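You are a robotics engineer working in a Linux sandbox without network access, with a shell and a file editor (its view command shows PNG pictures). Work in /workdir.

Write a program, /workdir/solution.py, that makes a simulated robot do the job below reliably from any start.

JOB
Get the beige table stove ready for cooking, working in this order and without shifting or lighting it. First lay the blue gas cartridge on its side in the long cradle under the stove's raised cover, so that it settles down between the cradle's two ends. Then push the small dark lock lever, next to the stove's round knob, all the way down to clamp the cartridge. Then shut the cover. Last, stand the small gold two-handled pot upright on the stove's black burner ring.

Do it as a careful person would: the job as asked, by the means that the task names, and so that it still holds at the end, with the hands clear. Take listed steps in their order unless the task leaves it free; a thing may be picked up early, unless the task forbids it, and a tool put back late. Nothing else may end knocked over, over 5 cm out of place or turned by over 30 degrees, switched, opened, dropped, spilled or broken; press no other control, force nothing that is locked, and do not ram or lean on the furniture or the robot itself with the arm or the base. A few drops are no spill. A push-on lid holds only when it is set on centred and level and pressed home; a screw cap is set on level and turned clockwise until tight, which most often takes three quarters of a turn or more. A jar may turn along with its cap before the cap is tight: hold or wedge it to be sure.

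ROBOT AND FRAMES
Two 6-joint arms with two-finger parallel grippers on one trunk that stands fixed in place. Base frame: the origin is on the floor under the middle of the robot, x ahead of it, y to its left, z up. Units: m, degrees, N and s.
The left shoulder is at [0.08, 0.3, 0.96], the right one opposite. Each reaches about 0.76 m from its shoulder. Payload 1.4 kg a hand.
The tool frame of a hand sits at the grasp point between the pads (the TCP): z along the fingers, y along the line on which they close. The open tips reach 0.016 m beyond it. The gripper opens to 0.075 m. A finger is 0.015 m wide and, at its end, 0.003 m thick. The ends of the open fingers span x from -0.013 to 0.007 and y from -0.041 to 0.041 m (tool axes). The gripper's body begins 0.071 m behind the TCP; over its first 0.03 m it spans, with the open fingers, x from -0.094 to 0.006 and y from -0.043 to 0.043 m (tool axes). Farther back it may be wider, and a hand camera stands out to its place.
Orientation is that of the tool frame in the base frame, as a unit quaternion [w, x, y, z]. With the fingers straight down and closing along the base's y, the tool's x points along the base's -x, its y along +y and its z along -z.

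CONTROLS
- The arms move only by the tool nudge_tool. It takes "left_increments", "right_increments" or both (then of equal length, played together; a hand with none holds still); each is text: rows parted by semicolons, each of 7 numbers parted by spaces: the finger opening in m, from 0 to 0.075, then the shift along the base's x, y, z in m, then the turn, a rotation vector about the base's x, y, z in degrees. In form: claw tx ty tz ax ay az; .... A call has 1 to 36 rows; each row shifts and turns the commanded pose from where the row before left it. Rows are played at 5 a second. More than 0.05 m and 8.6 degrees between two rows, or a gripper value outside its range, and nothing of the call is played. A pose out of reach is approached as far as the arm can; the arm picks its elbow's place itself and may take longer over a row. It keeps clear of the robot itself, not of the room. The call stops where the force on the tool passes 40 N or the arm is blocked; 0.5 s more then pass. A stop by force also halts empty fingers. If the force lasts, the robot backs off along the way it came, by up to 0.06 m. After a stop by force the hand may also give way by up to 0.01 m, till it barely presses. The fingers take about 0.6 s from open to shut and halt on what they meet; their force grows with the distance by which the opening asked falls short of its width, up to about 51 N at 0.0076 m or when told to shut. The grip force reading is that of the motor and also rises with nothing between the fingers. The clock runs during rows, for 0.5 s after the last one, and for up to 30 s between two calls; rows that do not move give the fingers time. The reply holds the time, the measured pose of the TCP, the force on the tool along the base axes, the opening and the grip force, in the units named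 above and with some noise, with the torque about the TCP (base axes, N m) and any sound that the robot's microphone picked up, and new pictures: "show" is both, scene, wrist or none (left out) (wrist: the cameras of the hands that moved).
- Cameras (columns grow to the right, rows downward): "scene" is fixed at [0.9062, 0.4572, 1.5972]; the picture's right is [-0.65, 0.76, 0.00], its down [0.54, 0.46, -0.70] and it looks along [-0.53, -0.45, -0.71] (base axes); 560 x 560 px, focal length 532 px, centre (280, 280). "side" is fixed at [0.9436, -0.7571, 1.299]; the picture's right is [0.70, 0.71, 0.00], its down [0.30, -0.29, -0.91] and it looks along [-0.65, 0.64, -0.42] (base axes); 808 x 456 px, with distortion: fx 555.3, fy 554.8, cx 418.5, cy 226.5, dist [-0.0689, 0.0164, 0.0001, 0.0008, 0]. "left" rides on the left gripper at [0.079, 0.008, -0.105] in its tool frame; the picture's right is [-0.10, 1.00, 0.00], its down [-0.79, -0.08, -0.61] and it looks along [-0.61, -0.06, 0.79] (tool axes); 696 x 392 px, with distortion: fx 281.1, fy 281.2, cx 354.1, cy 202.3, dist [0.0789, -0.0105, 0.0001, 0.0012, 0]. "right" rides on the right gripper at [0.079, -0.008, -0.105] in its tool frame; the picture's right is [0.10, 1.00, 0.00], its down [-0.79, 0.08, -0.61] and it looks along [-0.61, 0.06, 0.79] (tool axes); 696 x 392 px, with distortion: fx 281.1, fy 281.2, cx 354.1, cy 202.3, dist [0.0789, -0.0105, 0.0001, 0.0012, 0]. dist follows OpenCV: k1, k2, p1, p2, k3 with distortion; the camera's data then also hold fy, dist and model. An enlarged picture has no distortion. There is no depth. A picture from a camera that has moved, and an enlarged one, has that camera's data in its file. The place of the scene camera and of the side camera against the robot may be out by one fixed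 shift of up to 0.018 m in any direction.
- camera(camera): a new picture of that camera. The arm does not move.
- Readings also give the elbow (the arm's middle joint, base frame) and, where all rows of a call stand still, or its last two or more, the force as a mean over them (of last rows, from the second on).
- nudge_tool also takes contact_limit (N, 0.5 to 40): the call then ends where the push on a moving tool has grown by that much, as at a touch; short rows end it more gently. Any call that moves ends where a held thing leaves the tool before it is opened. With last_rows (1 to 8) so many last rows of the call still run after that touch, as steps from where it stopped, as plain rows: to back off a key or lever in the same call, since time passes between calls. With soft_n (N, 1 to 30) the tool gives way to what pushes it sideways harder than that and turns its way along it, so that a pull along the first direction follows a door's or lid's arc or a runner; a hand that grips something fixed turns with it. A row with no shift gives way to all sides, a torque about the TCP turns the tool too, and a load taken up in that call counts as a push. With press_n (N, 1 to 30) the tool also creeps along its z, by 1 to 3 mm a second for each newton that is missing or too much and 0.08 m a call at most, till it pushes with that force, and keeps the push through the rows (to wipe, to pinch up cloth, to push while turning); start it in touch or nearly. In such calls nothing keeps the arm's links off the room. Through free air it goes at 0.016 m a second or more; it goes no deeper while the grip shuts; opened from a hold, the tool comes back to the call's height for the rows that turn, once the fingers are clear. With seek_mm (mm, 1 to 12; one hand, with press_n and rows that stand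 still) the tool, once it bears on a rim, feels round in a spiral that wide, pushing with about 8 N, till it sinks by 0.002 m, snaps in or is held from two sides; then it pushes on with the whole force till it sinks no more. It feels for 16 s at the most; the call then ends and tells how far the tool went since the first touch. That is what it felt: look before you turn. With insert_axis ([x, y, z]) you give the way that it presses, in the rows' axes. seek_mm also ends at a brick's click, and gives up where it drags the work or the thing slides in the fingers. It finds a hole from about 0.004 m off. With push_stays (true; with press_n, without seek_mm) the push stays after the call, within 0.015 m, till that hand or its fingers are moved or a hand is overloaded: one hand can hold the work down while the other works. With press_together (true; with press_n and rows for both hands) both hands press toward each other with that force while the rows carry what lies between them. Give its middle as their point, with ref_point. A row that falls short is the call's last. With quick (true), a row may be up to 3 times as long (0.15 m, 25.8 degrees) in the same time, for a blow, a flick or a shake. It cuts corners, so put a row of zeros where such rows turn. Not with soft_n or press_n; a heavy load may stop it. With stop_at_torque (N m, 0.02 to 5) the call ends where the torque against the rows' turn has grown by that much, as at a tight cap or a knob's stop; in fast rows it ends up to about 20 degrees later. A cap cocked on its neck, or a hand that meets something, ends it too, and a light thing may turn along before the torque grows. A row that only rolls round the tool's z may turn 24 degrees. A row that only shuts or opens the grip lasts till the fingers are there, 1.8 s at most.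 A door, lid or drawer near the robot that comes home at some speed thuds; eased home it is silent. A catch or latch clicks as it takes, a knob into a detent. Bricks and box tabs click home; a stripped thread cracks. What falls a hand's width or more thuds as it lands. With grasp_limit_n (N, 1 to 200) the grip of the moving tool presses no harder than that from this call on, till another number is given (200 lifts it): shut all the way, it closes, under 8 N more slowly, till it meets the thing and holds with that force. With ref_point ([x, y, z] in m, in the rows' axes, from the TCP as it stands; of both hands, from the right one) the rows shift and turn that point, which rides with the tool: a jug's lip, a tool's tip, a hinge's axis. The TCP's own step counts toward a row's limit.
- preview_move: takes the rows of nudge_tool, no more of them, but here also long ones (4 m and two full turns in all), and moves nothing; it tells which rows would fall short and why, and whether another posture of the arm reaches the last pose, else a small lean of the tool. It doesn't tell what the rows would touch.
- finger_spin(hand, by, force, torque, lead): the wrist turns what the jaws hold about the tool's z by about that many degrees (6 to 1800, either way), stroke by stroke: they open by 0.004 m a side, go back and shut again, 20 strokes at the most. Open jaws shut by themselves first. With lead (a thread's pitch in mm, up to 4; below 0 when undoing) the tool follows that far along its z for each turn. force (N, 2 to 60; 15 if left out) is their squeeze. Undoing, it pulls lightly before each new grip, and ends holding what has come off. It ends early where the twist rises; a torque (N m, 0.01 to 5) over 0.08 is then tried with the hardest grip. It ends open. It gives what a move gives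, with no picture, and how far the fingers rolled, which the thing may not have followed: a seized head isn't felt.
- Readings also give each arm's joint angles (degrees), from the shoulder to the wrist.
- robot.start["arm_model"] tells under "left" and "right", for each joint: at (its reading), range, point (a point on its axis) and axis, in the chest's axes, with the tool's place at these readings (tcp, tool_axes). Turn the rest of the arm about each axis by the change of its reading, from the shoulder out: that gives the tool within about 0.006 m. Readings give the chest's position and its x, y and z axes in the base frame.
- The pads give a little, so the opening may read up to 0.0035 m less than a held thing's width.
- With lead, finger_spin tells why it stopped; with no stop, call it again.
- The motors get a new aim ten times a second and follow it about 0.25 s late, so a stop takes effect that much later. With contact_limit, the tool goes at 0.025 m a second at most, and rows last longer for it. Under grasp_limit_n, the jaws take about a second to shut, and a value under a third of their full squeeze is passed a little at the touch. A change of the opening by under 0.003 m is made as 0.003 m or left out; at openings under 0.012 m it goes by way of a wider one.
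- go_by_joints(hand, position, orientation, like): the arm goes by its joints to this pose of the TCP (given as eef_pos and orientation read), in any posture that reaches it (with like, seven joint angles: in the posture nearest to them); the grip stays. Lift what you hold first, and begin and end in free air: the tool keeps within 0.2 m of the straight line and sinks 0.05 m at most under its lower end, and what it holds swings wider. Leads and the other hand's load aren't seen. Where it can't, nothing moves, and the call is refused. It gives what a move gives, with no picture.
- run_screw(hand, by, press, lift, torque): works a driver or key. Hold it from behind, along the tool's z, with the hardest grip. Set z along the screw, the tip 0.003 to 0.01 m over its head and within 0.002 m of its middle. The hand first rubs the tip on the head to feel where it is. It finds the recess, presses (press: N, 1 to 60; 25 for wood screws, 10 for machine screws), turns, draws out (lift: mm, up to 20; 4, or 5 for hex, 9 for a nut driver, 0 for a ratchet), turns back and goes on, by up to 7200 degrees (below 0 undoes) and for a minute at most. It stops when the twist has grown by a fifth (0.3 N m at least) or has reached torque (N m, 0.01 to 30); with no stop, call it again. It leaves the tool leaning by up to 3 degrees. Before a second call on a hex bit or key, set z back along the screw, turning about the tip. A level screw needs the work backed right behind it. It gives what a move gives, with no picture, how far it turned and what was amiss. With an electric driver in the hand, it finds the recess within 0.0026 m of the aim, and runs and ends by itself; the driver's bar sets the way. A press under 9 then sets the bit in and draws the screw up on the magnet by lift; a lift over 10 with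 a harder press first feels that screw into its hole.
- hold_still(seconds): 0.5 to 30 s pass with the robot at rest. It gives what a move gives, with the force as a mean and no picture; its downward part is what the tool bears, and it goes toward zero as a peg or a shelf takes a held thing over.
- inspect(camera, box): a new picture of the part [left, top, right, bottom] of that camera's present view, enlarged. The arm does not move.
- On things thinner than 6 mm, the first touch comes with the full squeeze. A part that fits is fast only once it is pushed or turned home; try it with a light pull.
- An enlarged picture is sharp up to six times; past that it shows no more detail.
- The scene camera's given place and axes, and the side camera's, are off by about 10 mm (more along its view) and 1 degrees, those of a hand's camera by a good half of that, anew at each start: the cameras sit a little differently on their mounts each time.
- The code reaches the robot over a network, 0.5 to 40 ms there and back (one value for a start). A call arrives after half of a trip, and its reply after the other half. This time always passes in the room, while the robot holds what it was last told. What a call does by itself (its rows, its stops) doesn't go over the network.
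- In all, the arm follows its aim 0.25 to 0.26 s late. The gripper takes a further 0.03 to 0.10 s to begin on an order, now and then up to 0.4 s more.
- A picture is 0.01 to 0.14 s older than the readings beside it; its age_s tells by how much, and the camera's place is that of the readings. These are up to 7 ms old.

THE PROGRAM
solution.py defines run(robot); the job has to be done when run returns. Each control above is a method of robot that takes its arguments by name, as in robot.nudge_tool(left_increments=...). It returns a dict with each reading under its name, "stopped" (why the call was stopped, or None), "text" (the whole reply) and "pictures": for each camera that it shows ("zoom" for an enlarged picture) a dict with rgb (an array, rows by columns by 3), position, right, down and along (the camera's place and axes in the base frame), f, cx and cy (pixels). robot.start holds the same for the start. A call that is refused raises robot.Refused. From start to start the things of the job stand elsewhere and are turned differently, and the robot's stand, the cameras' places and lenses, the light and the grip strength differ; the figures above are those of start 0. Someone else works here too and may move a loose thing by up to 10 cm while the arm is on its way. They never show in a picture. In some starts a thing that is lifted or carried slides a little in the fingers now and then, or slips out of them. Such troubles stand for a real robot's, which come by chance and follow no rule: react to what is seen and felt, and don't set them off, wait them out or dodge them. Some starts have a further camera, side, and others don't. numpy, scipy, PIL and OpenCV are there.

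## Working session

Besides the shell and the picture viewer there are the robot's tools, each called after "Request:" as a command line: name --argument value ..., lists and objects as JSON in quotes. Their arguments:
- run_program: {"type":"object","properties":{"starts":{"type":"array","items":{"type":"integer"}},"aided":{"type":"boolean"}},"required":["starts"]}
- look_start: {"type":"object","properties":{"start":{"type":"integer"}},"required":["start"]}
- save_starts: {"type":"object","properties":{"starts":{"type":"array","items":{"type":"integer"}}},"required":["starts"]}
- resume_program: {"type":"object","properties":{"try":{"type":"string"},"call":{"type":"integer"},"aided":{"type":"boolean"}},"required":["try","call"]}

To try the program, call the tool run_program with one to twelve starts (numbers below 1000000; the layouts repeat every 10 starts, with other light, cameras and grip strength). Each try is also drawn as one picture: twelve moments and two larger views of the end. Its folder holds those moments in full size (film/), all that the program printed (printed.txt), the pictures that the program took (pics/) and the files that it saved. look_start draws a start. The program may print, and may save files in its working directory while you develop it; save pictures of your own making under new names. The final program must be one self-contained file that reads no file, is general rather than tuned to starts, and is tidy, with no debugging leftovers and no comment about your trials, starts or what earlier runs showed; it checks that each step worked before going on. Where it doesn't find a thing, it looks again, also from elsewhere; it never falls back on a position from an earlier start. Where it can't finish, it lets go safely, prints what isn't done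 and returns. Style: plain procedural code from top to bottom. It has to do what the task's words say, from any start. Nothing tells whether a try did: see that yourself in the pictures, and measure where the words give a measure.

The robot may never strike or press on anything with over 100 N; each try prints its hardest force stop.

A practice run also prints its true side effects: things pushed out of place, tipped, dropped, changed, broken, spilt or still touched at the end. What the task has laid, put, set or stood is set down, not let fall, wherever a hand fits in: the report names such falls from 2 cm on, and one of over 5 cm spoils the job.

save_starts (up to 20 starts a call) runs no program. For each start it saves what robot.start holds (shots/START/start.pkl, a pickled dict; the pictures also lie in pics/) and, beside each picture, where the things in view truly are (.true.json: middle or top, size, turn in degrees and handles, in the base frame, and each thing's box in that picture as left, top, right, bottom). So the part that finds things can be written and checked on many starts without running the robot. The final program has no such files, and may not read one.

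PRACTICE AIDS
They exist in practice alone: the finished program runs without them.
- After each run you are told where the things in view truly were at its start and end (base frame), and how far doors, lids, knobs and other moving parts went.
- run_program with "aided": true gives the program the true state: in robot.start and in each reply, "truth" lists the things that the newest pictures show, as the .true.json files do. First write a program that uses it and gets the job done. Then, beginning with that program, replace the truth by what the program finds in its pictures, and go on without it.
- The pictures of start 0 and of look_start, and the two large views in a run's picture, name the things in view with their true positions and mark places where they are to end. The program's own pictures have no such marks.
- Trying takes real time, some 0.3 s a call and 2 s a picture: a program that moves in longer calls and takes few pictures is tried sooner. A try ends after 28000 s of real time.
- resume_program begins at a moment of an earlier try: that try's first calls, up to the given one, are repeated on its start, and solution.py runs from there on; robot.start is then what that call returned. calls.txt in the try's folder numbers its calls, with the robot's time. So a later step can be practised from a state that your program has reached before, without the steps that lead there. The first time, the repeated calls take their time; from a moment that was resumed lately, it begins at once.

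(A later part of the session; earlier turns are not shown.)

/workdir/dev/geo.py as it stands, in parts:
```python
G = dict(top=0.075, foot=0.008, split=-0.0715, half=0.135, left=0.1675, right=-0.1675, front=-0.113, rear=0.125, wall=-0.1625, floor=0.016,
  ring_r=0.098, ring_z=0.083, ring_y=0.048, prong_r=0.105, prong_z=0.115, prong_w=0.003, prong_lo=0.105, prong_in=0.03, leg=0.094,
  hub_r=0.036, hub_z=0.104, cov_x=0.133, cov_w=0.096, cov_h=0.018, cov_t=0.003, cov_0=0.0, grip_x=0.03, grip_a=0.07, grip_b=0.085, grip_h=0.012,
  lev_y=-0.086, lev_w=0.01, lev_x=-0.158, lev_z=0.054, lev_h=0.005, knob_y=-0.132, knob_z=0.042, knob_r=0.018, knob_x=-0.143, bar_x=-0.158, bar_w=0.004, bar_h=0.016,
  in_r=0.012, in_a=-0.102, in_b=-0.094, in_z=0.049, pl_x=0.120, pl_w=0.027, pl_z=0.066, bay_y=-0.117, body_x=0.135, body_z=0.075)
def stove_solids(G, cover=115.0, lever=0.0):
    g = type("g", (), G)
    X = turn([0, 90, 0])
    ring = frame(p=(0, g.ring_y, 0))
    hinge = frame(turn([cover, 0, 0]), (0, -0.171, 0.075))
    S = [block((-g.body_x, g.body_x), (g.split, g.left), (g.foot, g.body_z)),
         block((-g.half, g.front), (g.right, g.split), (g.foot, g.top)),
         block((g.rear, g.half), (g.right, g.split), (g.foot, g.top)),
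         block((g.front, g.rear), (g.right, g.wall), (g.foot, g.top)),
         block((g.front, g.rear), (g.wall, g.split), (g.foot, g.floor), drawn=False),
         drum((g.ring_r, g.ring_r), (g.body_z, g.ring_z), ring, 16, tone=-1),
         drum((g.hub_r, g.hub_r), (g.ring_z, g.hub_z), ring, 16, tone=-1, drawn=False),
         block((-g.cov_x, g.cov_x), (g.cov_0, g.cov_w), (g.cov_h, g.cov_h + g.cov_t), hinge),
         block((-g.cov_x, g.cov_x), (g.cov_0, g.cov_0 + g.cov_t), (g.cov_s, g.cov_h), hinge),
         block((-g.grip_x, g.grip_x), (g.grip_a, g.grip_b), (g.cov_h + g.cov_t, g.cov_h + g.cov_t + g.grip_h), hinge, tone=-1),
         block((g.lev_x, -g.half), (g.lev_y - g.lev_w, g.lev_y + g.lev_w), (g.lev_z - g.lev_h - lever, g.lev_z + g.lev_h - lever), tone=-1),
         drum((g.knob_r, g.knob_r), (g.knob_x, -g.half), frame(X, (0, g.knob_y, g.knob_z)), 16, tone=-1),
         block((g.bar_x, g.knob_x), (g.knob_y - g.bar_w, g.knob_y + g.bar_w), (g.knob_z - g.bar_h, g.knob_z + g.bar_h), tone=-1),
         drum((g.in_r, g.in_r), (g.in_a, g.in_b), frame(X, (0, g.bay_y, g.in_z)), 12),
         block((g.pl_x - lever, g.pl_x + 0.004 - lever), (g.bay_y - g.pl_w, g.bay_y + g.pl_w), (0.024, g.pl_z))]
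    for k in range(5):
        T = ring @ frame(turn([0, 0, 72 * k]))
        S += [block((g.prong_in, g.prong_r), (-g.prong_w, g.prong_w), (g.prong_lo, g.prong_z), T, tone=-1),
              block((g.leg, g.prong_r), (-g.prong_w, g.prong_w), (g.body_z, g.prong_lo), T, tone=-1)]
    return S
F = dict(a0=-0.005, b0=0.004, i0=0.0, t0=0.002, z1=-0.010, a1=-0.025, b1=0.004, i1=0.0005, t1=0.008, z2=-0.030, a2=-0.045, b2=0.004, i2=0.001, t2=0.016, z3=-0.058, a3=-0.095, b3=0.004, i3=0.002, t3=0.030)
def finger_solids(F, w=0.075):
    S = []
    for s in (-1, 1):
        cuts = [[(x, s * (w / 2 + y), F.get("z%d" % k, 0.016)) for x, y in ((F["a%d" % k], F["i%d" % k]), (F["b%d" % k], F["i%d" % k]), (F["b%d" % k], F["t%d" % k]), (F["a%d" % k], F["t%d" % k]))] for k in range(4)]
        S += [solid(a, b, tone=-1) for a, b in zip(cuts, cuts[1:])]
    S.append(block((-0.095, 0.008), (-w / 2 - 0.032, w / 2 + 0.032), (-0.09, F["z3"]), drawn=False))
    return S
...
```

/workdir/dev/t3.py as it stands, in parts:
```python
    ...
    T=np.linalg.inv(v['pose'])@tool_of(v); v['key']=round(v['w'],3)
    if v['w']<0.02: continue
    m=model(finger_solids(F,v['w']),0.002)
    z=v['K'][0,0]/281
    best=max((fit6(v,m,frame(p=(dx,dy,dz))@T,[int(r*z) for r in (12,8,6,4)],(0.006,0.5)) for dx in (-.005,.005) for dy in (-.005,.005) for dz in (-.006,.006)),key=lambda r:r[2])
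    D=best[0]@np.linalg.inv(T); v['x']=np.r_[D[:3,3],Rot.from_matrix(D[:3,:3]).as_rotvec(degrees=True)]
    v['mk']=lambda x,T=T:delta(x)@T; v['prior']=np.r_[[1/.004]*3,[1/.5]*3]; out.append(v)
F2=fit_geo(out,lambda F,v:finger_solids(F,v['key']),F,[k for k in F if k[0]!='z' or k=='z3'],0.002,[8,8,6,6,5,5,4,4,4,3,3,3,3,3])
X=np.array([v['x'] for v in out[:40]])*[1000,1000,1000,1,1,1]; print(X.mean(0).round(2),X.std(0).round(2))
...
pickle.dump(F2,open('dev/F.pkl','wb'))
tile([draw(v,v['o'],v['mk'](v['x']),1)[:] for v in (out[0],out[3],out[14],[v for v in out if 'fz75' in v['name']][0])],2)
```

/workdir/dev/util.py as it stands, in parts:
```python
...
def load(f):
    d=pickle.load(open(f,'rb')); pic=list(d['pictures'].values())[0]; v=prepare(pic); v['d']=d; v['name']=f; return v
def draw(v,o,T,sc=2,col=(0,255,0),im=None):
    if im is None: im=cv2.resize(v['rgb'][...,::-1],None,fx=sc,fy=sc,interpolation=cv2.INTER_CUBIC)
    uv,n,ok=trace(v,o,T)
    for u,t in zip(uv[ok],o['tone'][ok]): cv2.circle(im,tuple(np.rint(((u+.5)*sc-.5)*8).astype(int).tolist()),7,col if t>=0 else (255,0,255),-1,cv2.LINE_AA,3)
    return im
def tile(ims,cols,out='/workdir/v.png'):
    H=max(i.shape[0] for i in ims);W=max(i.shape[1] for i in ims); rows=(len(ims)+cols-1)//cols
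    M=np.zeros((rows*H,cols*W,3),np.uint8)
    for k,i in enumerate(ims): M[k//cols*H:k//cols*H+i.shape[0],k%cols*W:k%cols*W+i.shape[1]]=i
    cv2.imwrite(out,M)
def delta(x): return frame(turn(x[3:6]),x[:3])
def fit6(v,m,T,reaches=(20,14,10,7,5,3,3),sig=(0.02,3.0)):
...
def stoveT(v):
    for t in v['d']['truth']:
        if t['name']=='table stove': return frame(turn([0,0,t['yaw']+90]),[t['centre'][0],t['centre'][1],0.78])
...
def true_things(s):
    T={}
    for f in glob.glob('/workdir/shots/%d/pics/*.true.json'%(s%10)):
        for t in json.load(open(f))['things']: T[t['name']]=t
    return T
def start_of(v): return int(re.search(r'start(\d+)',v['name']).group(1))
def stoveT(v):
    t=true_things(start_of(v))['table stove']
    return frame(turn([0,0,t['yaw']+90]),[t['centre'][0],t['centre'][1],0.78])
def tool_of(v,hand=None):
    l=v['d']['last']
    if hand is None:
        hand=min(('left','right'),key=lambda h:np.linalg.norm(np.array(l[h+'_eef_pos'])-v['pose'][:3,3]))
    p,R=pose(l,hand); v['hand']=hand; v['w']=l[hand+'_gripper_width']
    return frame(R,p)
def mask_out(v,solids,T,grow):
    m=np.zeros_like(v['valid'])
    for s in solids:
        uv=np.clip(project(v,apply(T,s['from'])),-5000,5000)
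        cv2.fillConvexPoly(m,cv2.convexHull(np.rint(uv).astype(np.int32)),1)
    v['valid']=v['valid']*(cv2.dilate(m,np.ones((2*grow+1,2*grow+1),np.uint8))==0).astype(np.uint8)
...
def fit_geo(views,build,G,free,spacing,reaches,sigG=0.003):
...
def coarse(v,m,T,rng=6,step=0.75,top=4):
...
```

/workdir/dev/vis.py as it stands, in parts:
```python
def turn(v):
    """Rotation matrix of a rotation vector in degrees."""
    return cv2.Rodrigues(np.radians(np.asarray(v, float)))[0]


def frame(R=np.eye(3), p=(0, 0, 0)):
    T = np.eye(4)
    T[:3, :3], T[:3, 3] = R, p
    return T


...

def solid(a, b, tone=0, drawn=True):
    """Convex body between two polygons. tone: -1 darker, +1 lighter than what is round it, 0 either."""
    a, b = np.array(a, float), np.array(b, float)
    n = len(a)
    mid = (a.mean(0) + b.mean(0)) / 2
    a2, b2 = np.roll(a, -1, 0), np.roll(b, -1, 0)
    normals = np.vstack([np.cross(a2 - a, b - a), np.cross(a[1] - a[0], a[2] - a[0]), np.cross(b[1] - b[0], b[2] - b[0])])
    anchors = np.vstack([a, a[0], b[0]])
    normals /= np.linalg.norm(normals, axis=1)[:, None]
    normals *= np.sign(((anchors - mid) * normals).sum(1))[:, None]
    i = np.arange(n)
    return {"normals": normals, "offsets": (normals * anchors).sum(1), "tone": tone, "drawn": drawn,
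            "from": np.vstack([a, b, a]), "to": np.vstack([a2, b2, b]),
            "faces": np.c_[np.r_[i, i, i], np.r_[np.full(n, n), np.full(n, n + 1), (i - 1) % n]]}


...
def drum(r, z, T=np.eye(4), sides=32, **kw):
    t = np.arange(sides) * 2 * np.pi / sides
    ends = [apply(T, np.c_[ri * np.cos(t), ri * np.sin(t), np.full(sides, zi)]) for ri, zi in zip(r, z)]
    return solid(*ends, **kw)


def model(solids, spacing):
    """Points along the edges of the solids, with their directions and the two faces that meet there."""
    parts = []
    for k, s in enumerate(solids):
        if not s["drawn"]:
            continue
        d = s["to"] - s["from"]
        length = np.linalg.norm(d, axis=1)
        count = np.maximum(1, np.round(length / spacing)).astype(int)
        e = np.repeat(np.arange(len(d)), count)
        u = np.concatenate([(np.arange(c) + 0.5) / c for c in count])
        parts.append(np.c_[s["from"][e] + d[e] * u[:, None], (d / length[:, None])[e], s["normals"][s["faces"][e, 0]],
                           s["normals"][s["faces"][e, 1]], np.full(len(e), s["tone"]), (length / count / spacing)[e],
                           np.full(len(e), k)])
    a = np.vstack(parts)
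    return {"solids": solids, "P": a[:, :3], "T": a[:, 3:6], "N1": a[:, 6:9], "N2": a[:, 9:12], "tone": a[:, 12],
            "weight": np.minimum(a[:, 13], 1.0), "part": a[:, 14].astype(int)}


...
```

View /workdir/v.png

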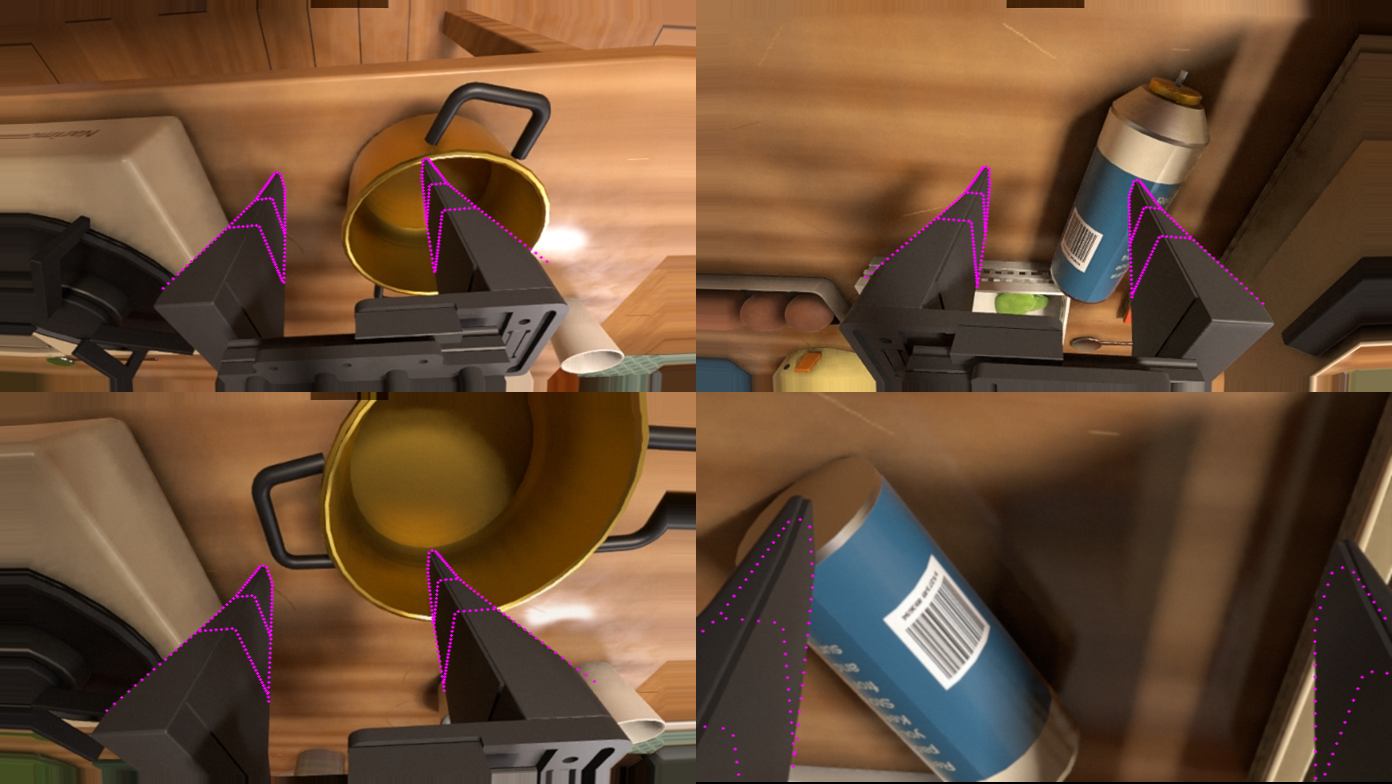

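```bash
cd /workdir; python3 - <<'E'
import re
s=open('dev/vis.py').read()
s=s.replace('def solid(a, b, tone=0, drawn=True):','def solid(a, b, tone=0, drawn="abs"):')
s=s.replace('''"""Convex body between two polygons. tone: -1 darker, +1 lighter than what is round it, 0 either."""''','''"""Convex body between the polygons a and b. tone: -1 darker, +1 lighter than what is round it, 0 either.
    drawn names the edges that are looked for: those of a, of b and of the sides."""''')
s=s.replace('''"tone": tone, "drawn": drawn,''','''"tone": tone,
            "drawn": np.repeat([c in drawn for c in "abs"], n),''')
s=s.replace('''        if not s["drawn"]:
            continue
''','')
s=s.replace('''        e = np.repeat(np.arange(len(d)), count)
        u = np.concatenate([(np.arange(c) + 0.5) / c for c in count])
''','''        e = np.repeat(np.arange(len(d)), count)
        u = np.concatenate([(np.arange(c) + 0.5) / c for c in count])
        e, u = e[s["drawn"][e]], u[s["drawn"][e]]
''')
open('dev/vis.py','w').write(s)
s=open('dev/geo.py').read()
s=s.replace('drawn=False','drawn=""').replace('S += [solid(a, b, tone=-1) for a, b in zip(cuts, cuts[1:])]','S += [solid(a, b, tone=-1, drawn=d) for a, b, d in zip(cuts, cuts[1:], ("as", "s", ""))]')
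s+='''
F.update(z0=0.016,a0=-0.0085,b0=0.0025,i0=0.0012,t0=0.0038,a1=-0.0195,b1=0.0044,i1=-0.0011,t1=0.0067,a2=-0.0343,b2=0.0059,i2=-0.0004,t2=0.0126,z2=-0.03,t3=0.026,b3=0.007)
'''
open('dev/geo.py','w').write(s)
s=open('dev/t3.py').read()
s=s.replace("[k for k in F if k[0]!='z' or k=='z3']","[k for k in F if (k[0]!='z' and k[1]!='3') or k=='z0']")
s=s.replace("if v['w']<0.02: continue","if v['w']<0.02 or 'fz' in v['name']: continue").replace("[v for v in out if 'fz75' in v['name']][0]","out[-1]")
s=s.replace("for dx in (-.005,.005) for dy in (-.005,.005) for dz in (-.006,.006)","for dx in (-.006,0,.006) for dy in (-.006,0,.006) for dz in (-.008,.008)").replace("(12,8,6,4)],(0.006,0.5)","(12,8,6,4,3)],(0.02,0.5)")
s=s.replace("[8,8,6,6,5,5,4,4,4,3,3,3,3,3]","[4]*10+[3]*20")
s=s.replace("tile([draw(v,v['o'],v['mk'](v['x']),1)[:]","tile([draw(v,v['o'],v['mk'](v['x']),2)[260:620,400:1040]")
open('dev/t3.py','w').write(s)
E
rm -f v.png; time python3 dev/t3.py
```

```text
score [0.7  0.78 0.73 0.72 0.41 0.83 0.75 0.79 0.73 0.55 0.71 0.8  0.62 0.68
 0.69 0.62 0.78 0.82 0.71 0.68 0.72 0.81 0.74 0.74 0.59 0.8  0.77 0.64
 0.73 0.59 0.71 0.82 0.64 0.69 0.69 0.63 0.76 0.82 0.71 0.73 0.71 0.63
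 0.74 0.64]
{'a0': (-0.005, 0.9), 'b0': (0.0069, 0.8), 'i0': (-0.0003, 0.3), 't0': (0.0023, 0.4), 'a1': (-0.0244, 1.3), 'b1': (0.0062, 0.7), 'i1': (-0.0, 0.3), 't1': (0.007, 0.4), 'a2': (-0.0421, 1.6), 'b2': (0.0077, 0.8), 'i2': (0.0013, 0.4), 't2': (0.0133, 0.7), 'z0': (0.0135, 0.9)}
[-0.34  0.36 -0.56  0.01 -0.01 -0.02] [3.47 3.17 7.39 0.13 0.15 0.3 ]
runs/004_start12/f75.pkl 0.0749 [ 2.35  2.09 -0.81 -0.07 -0.04 -0.2 ]
runs/004_start12/f40.pkl 0.0399 [ 2.4   2.04 -2.13 -0.17 -0.12 -0.2 ]
runs/004_start0/f75.pkl 0.075 [-0.72  2.93  0.63 -0.18 -0.05  0.23]
runs/004_start0/f40.pkl 0.04 [-0.62  3.27 -0.75 -0.21 -0.09  0.28]
real	0m19.013s
user	0m18.987s
sys	0m0.451s
```

```bash
cd /workdir; cat >> dev/geo.py <<'E'
F.update(z0=0.0145,a0=-0.0055,b0=0.0063,i0=0.0001,t0=0.0027,z1=-0.009,a1=-0.025,b1=0.0056,i1=0.0004,t1=0.0074,z2=-0.029,a2=-0.0427,b2=0.0071,i2=0.0017,t2=0.0137)
E
cat >> dev/util.py <<'E'
def mount_fit(v):
    T=np.linalg.inv(v['pose'])@tool_of(v); m=model(finger_solids(F,v['w']),0.002)
    best=max((fit6(v,m,frame(p=(dx,dy,dz))@T,(12,8,6,4,3),(0.02,0.3)) for dx in (-.006,0,.006) for dy in (-.006,0,.006) for dz in (-.008,.008)),key=lambda r:r[2])
    return best[0]@np.linalg.inv(T), best[2]
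MOUNT={}
def hand_view(f):
    v=load(f); T=np.linalg.inv(v['pose'])@tool_of(v); key=(os.path.dirname(f),v['hand'])
    if key not in MOUNT:
        c=[]
        for g in sorted(glob.glob(key[0]+'/'+v['hand'][0]+'*.pkl'))[:5]:
            u=load(g)
            if 'dist' in list(u['d']['pictures'].values())[0]: c.append(mount_fit(u))
        MOUNT[key]=max(c,key=lambda r:r[1])[0]
    v['tool_in_cam']=MOUNT[key]@T; v['pose']=tool_of(v)@np.linalg.inv(v['tool_in_cam'])
    mask_out(v,finger_solids(F,v['w']),v['tool_in_cam'],int(5*v['K'][0,0]/281))
    return v
def setx(v,T,Tfit,sig):
    D=Tfit@np.linalg.inv(T); v['x']=np.r_[D[:3,3],Rot.from_matrix(D[:3,:3]).as_rotvec(degrees=True)]
    v['mk']=lambda x,T=T:delta(x)@T; v['prior']=np.r_[[1/sig[0]]*3,[1/sig[1]]*3]
E
cat > dev/t4.py <<'E'
exec(open('/workdir/dev/util.py').read())
views=[]; m=model(stove_solids(G),0.004)
for f in sorted(glob.glob('runs/00[34]*/g_*.pkl')):
    v=load(f); T=np.linalg.inv(v['pose'])@stoveT(v); r=coarse(v,m,T,2,0.2); setx(v,T,r[0],(0.012,1)); views.append(v)
for f in sorted(glob.glob('runs/003*/[rl]*.pkl')+glob.glob('runs/004*/rc.pkl')):
    v=hand_view(f); T=np.linalg.inv(v['pose'])@stoveT(v); r=coarse(v,m,T); setx(v,T,r[0],(0.02,4)); views.append(v)
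free=[k for k in G if k not in('cov_ang','ring_y','left','floor','hub_r','hub_z','bay_y','prong_z','in_z','knob_y','knob_z','body_x')]
G2=fit_geo(views,lambda G,v:stove_solids(G),G,free,0.004,[7,7,6,6,5,5,4,4,4,3,3,3,3,3,3,3])
pickle.dump(G2,open('dev/G.pkl','wb'))
for v in views:
    if 'hand' in v:
        true_tool=stoveT(v)@np.linalg.inv(v['mk'](v['x']))@v['tool_in_cam']; rd=tool_of(v)
        print(v['name'][5:],'%.2f'%v['score'],np.round((true_tool[:3,3]-rd[:3,3])*1000,1),Rot.from_matrix(true_tool[:3,:3]@rd[:3,:3].T).as_rotvec(degrees=True).round(1))
pick=[v for v in views if any(k in v['name'] for k in ('7/r0z','7/r2.','7/r5','7/r6'))]
tile([draw(v,v['o'],v['mk'](v['x']),1.3) for v in pick],2)
E
rm -f v.png; time python3 dev/t4.py
```

```text
score [0.61 0.63 0.65 0.6  0.59 0.56 0.66 0.65 0.55 0.5  0.5  0.5  0.62 0.55
 0.64 0.61 0.47 0.59 0.58 0.54 0.54 0.62 0.54 0.5  0.52 0.53 0.62 0.56
 0.63 0.6  0.45 0.58 0.56 0.5  0.6  0.62 0.54 0.53]
{'top': (0.076, 0.1), 'foot': (0.0115, 0.2), 'split': (-0.0714, 0.1), 'half': (0.1363, 0.1), 'right': (-0.1676, 0.1), 'front': (-0.1133, 0.1), 'rear': (0.1265, 0.2), 'wall': (-0.1632, 0.1), 'ring_r': (0.1013, 0.1), 'ring_z': (0.0859, 0.1), 'prong_r': (0.1122, 0.1), 'prong_w': (0.0028, 0.0), 'prong_lo': (0.1039, 0.1), 'prong_in': (0.0327, 0.1), 'leg': (0.0975, 0.2), 'cov_x': (0.1363, 0.1), 'cov_w': (0.0984, 0.1), 'cov_h': (0.016, 0.1), 'cov_t': (0.0003, 0.1), 'cov_0': (0.0039, 0.1), 'grip_x': (0.0295, 0.3), 'grip_a': (0.0719, 0.4), 'grip_b': (0.0935, 0.2), 'grip_h': (0.0156, 0.2), 'lev_y': (-0.086, 0.1), 'lev_w': (0.0104, 0.1), 'lev_x': (-0.1589, 0.2), 'lev_z': (0.0544, 0.2), 'lev_h': (0.0023, 0.2), 'knob_r': (0.0191, 0.1), 'knob_x': (-0.1451, 0.2), 'bar_x': (-0.157, 0.2), 'bar_w': (0.0041, 0.1), 'bar_h': (0.0197, 0.3), 'in_r': (0.0124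, 0.2), 'in_a': (-0.1023, 0.2), 'in_b': (-0.092, 0.2), 'pl_x': (0.1201, 0.2), 'pl_w': (0.028, 0.1), 'pl_z': (0.0697, 0.2), 'body_z': (0.0756, 0.1), 'cov_s': (0.0015, 0.1)}
003_start5/l0.pkl 0.55 [-5.1  1.1  2. ] [-2.2  0.8  2.7]
003_start5/l0z.pkl 0.50 [-5.7  1.1  0.2] [-2.3  0.6  2.7]
003_start5/l1.pkl 0.50 [-3.4  3.2 -1.1] [-1.5  1.3  2.5]
003_start5/l2.pkl 0.50 [-3.4  3.3 -1.1] [-1.5  1.3  2.5]
003_start5/r0.pkl 0.62 [ 4.  -0.3  4.8] [-1.4 -1.8  0.7]
003_start5/r0z.pkl 0.55 [ 3.6 -0.1  5.1] [-1.5 -1.9  0.7]
003_start5/r1.pkl 0.64 [ 4.7  0.3 -4. ] [-0.7 -1.7  1.3]
003_start5/r2.pkl 0.61 [ 5.2 -0.9 -5.2] [-0.7 -1.6  1.2]
003_start5/r2z.pkl 0.47 [ 6.8  1.3 -4.7] [-1.5 -0.7  0.5]
003_start5/r3.pkl 0.59 [ 6.4  0.1 -3.2] [-0.7 -1.8  1.4]
003_start5/r4.pkl 0.58 [ 6.2 -0.3 -4.3] [-0.7 -2.5  1.3]
003_start5/r5.pkl 0.54 [ 8.8 -0.1 -3.7] [-0.9 -1.4  1.5]
003_start5/r6.pkl 0.54 [ 8.8  0.  -3.8] [-0.9 -1.4  1.5]
003_start5/r7.pkl 0.62 [3.8 0.4 5.3] [-1.5 -1.9  0.8]
003_start7/l0.pkl 0.54 [-9.1 -0.4 12.9] [-1.8 -4.2  0.4]
003_start7/l0z.pkl 0.50 [-9.8 -0.4 11.3] [-1.7 -4.4  0.3]
003_start7/l1.pkl 0.52 [-8.6 -7.5  7.7] [-3.4 -2.8  0.4]
003_start7/l2.pkl 0.53 [-9.  -7.2  4.6] [-2.5 -2.9  1.1]
003_start7/r0.pkl 0.62 [-4.3 -5.4  2.8] [-2.   0.7 -0.5]
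003_start7/r0z.pkl 0.56 [-4.1 -5.1  1.3] [-2.   0.6 -0.5]
003_start7/r1.pkl 0.63 [-0.4 -6.7  1.4] [-2.3 -0.2  0.2]
003_start7/r2.pkl 0.60 [ 1.2 -6.5  1.7] [-2.8 -0.7  0.2]
003_start7/r2z.pkl 0.45 [ 0.1 -5.   2.3] [-3.5 -1.1  0. ]
003_start7/r3.pkl 0.58 [-0.1 -5.2  0.4] [-2.2 -0.1  0.3]
003_start7/r4.pkl 0.56 [-0.2 -2.8  0.9] [-2.4  0.   0.2]
003_start7/r5.pkl 0.50 [ 0.3 -3.1  0.6] [-2.4  0.3  0.2]
003_start7/r6.pkl 0.60 [-0.2 -4.4  3.3] [-2.3  0.6  0.4]
003_start7/r7.pkl 0.62 [-4.1 -3.9  2.4] [-2.1  0.6 -0. ]
004_start0/rc.pkl 0.54 [-3.3 -3.   1.3] [-1.  -0.6  1.6]
004_start12/rc.pkl 0.53 [-4.3 -2.   4.9] [1.2 1.4 0.8]
real	1m7.860s
user	1m19.023s
sys	0m3.484s
```

View /workdir/v.png

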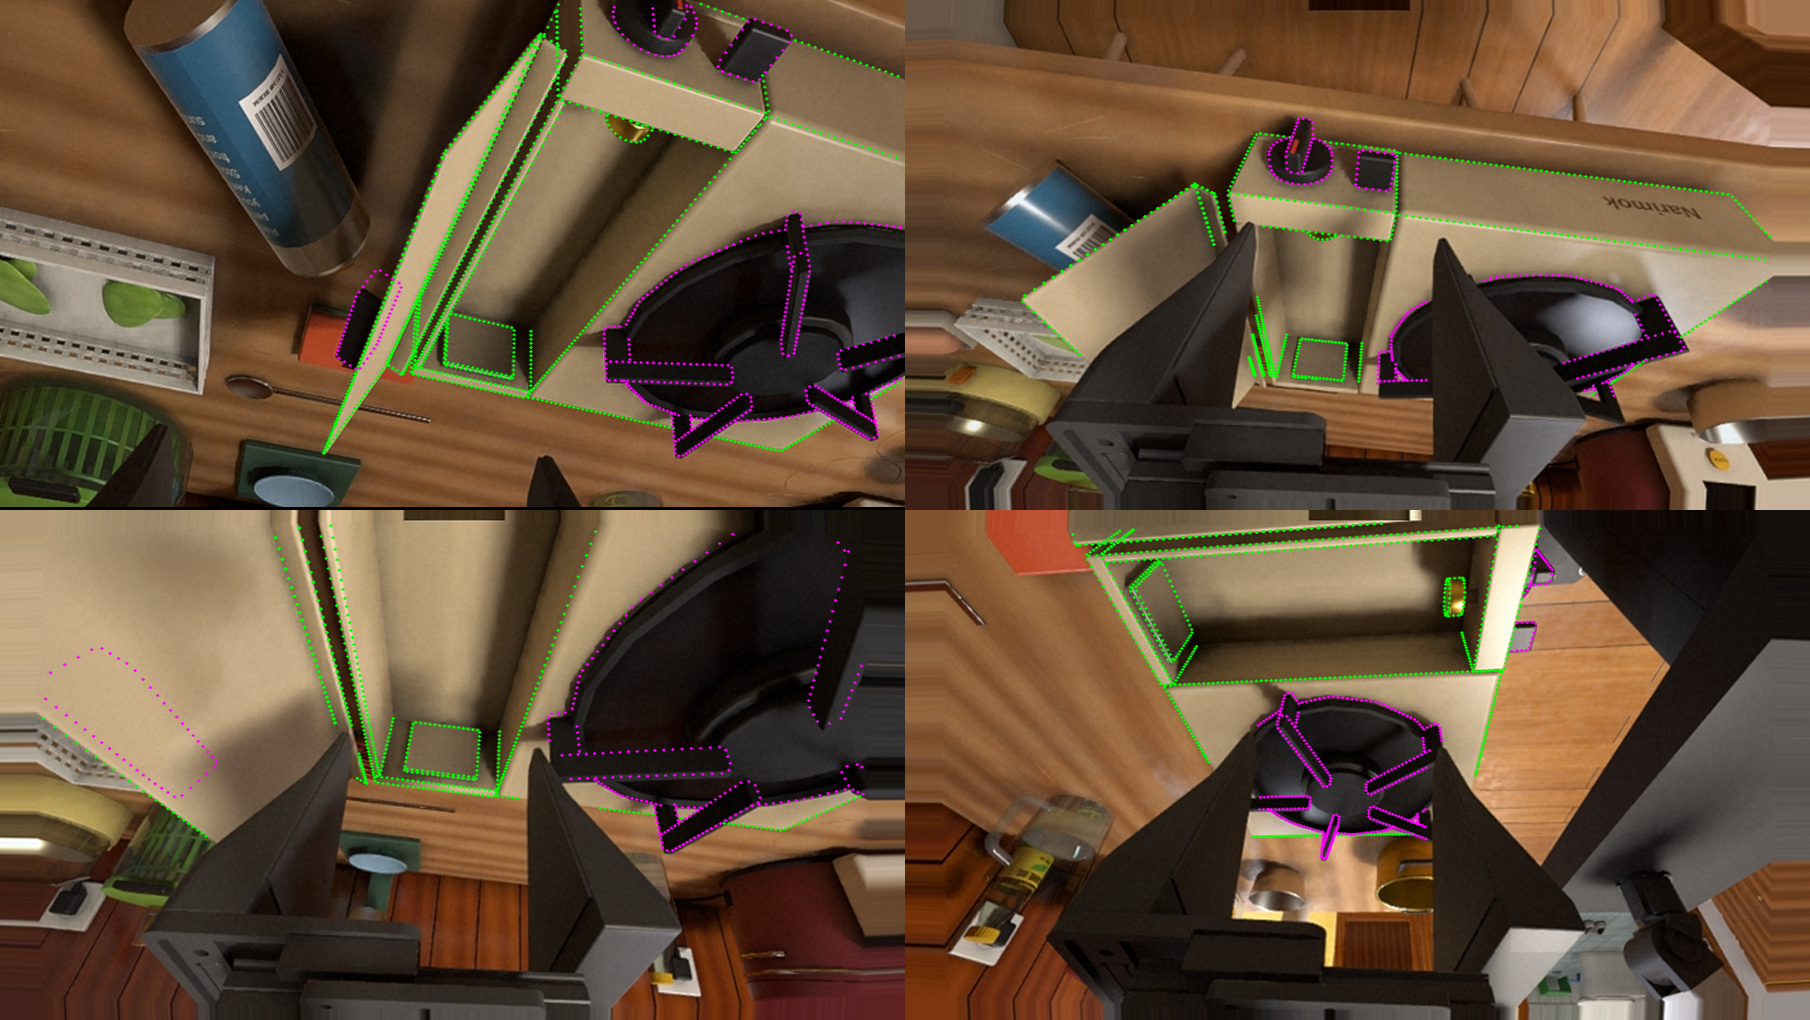

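```bash
cd /workdir; cat >> dev/geo.py <<'E'
G.update(pickle.load(open('/workdir/dev/G.pkl','rb')))
G.update(half=0.135,top=0.075,right=-0.1675,cov_t=0.0016,cov_h=0.0152,cov_x=0.135,body_x=0.134)
C = dict(r=0.033, end=-0.093, blue0=-0.089, blue1=0.032, neck=0.058, cone=0.076, cone_r=0.018, col_r=0.014, col=0.082, tip=0.093)
def can_solids(C):
    g = type("g", (), C); X = frame(turn([0, 90, 0]))
    return [drum((g.r, g.r), (g.end, g.blue1), X), drum((g.r, g.r), (g.blue1, g.neck), X, drawn="bs"),
            drum((g.r, g.cone_r), (g.neck, g.cone), X, drawn="bs"), drum((g.col_r, g.col_r), (g.cone, g.col), X, 16, drawn="bs"),
            drum((0.002, 0.002), (g.col, g.tip), X, 6, drawn="s")]
PO = dict(r=0.068, rim=0.0705, inner=0.066, h=0.075, bead=0.072, low=0.003, hx=0.1035, hy=0.024, hy0=0.026, hz=0.066, hr=0.004)
def rod(a, b, r, **kw):
    a, b = np.array(a, float), np.array(b, float)
    z = (b - a) / np.linalg.norm(b - a); x = np.cross(z, [0, 0, 1.0]); x /= np.linalg.norm(x)
    return drum((r, r), (0, np.linalg.norm(b - a)), frame(np.c_[x, np.cross(z, x), z], a), 12, **kw)
def pot_solids(PO):
    g = type("g", (), PO)
    S = [drum((g.r, g.r), (g.low, g.bead), sides=48, drawn="as"), drum((g.rim, g.rim), (g.bead, g.h - 0.001), sides=48, drawn="a"), drum((g.rim, g.rim), (g.bead, g.h - 0.001), sides=48, drawn="b"),
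         drum((g.inner, g.inner), (g.h - 0.001, g.h), sides=48, drawn="b")]
    for s in (-1, 1):
        path = [(s * 0.062, -g.hy0, g.hz), (s * g.hx, -g.hy, g.hz), (s * g.hx, g.hy, g.hz), (s * 0.062, g.hy0, g.hz)]
        S += [rod(a, b, g.hr, tone=-1, drawn="s") for a, b in zip(path, path[1:])]
    return S
E
sed -i "s/'knob_z','body_x')\]/'knob_z','half','top','right','cov_t','cov_x')]/; s/'ring_y','left',/'ring_y',/; s/^pickle.dump(G2.*/pickle.dump(G2,open('dev\/G2.pkl','wb')); sys.exit()/" dev/t4.py; python3 dev/t4.py | tail -1 | sed 's/, 0\.[0-9])/)/g'
cat > dev/t5.py <<'E'
exec(open('/workdir/dev/util.py').read())
ims=[]
for name,pat,build,P0,sp in (('gas cartridge',('c_*','rcz','rc'),can_solids,C,0.003),('small pot',('p_*','lpz','lp'),pot_solids,PO,0.003)):
    views=[]; m=model(build(P0),sp)
    for f in sorted(sum([glob.glob('runs/004*/%s.pkl'%p) for p in pat],[])):
        v=load(f) if '_s' in f[-12:] else hand_view(f)
        t=true_things(start_of(v))[name]
        W=frame(turn([0,0,t['yaw']-90]),t['centre']) if name[0]=='g' else frame(turn([0,0,t['yaw']]),[*t['centre'][:2],0.78])
        T=np.linalg.inv(v['pose'])@W
        try: r=coarse(v,m,T,*((5,0.5) if 'hand' in v else (2,0.12)))
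        except Exception as e: print(f,e); continue
        print(f[5:],round(r[2],2),end='; ')
        if r[2]>0.25: setx(v,T,r[0],(0.008,1.5)); views.append(v)
    free=[k for k in P0 if k not in('r','end','blue0','tip','h','hz')]+(['r'] if name[0]=='s' else [])
    if name[0]=='s': free.remove('hx')
    fit_geo(views,lambda G,v:build(G),P0,free,sp,[9,9,7,7,6,6,5,5,4,4,4,3,3,3])
    for v in [v for v in views if any(k in v['name'] for k in ('0/c_side','12/rcz','0/p_side','12/lpz'))]: ims.append(draw(v,v['o'],v['mk'](v['x']),1))
tile(ims,2)
E
rm -f v.png; time python3 dev/t5.py
```

```text
{'foot': (0.0098), 'split': (-0.0717), 'left': (0.1666), 'front': (-0.1124), 'rear': (0.1254), 'wall': (-0.1673), 'ring_r': (0.1007), 'ring_z': (0.0849), 'prong_r': (0.1118), 'prong_w': (0.0027), 'prong_lo': (0.1024), 'prong_in': (0.0324), 'leg': (0.0969), 'cov_w': (0.0969), 'cov_h': (0.0153), 'cov_0': (0.0026), 'grip_x': (0.0292), 'grip_a': (0.073, 1.2), 'grip_b': (0.0924), 'grip_h': (0.0151), 'lev_y': (-0.0861), 'lev_w': (0.0105), 'lev_x': (-0.1579), 'lev_z': (0.0534), 'lev_h': (0.0019), 'knob_r': (0.0185), 'knob_x': (-0.1447), 'bar_x': (-0.1562), 'bar_w': (0.004), 'bar_h': (0.0195), 'in_r': (0.0121), 'in_a': (-0.1015), 'in_b': (-0.0914), 'pl_x': (0.119), 'pl_w': (0.0278), 'pl_z': (0.0686), 'body_x': (0.1336), 'body_z': (0.0749), 'cov_s': (0.0015)}
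004_start0/c_scene.pkl 0.34; 004_start0/c_side.pkl 0.64; 004_start0/rc.pkl 0.75; 004_start0/rcz.pkl 0.69; 004_start12/c_scene.pkl 0.58; 004_start12/c_side.pkl 0.59; 004_start12/rc.pkl 0.6; 004_start12/rcz.pkl 0.63; score [0.39 0.73 0.73 0.66 0.64 0.66 0.57 0.62]
{'blue1': (0.0368, 0.4), 'neck': (0.0624, 0.4), 'cone': (0.0802, 0.4), 'cone_r': (0.0199, 0.2), 'col_r': (0.0153, 0.2), 'col': (0.0856, 0.4)}
004_start0/lp.pkl 0.55; 004_start0/lpz.pkl 0.53; 004_start0/p_scene.pkl 0.43; 004_start0/p_side.pkl 0.45; 004_start12/lp.pkl 0.52; 004_start12/lpz.pkl 0.47; 004_start12/p_scene.pkl 0.44; 004_start12/p_side.pkl 0.5; score [0.61 0.56 0.58 0.49 0.65 0.51 0.54 0.52]
{'rim': (0.0707, 0.1), 'inner': (0.0691, 0.1), 'bead': (0.0751, 0.1), 'low': (0.0054, 0.3), 'hy': (0.0242, 0.2), 'hy0': (0.0287, 0.2), 'hr': (0.0043, 0.1), 'r': (0.0686, 0.1)}
real	0m18.755s
user	0m16.190s
sys	0m2.775s
```

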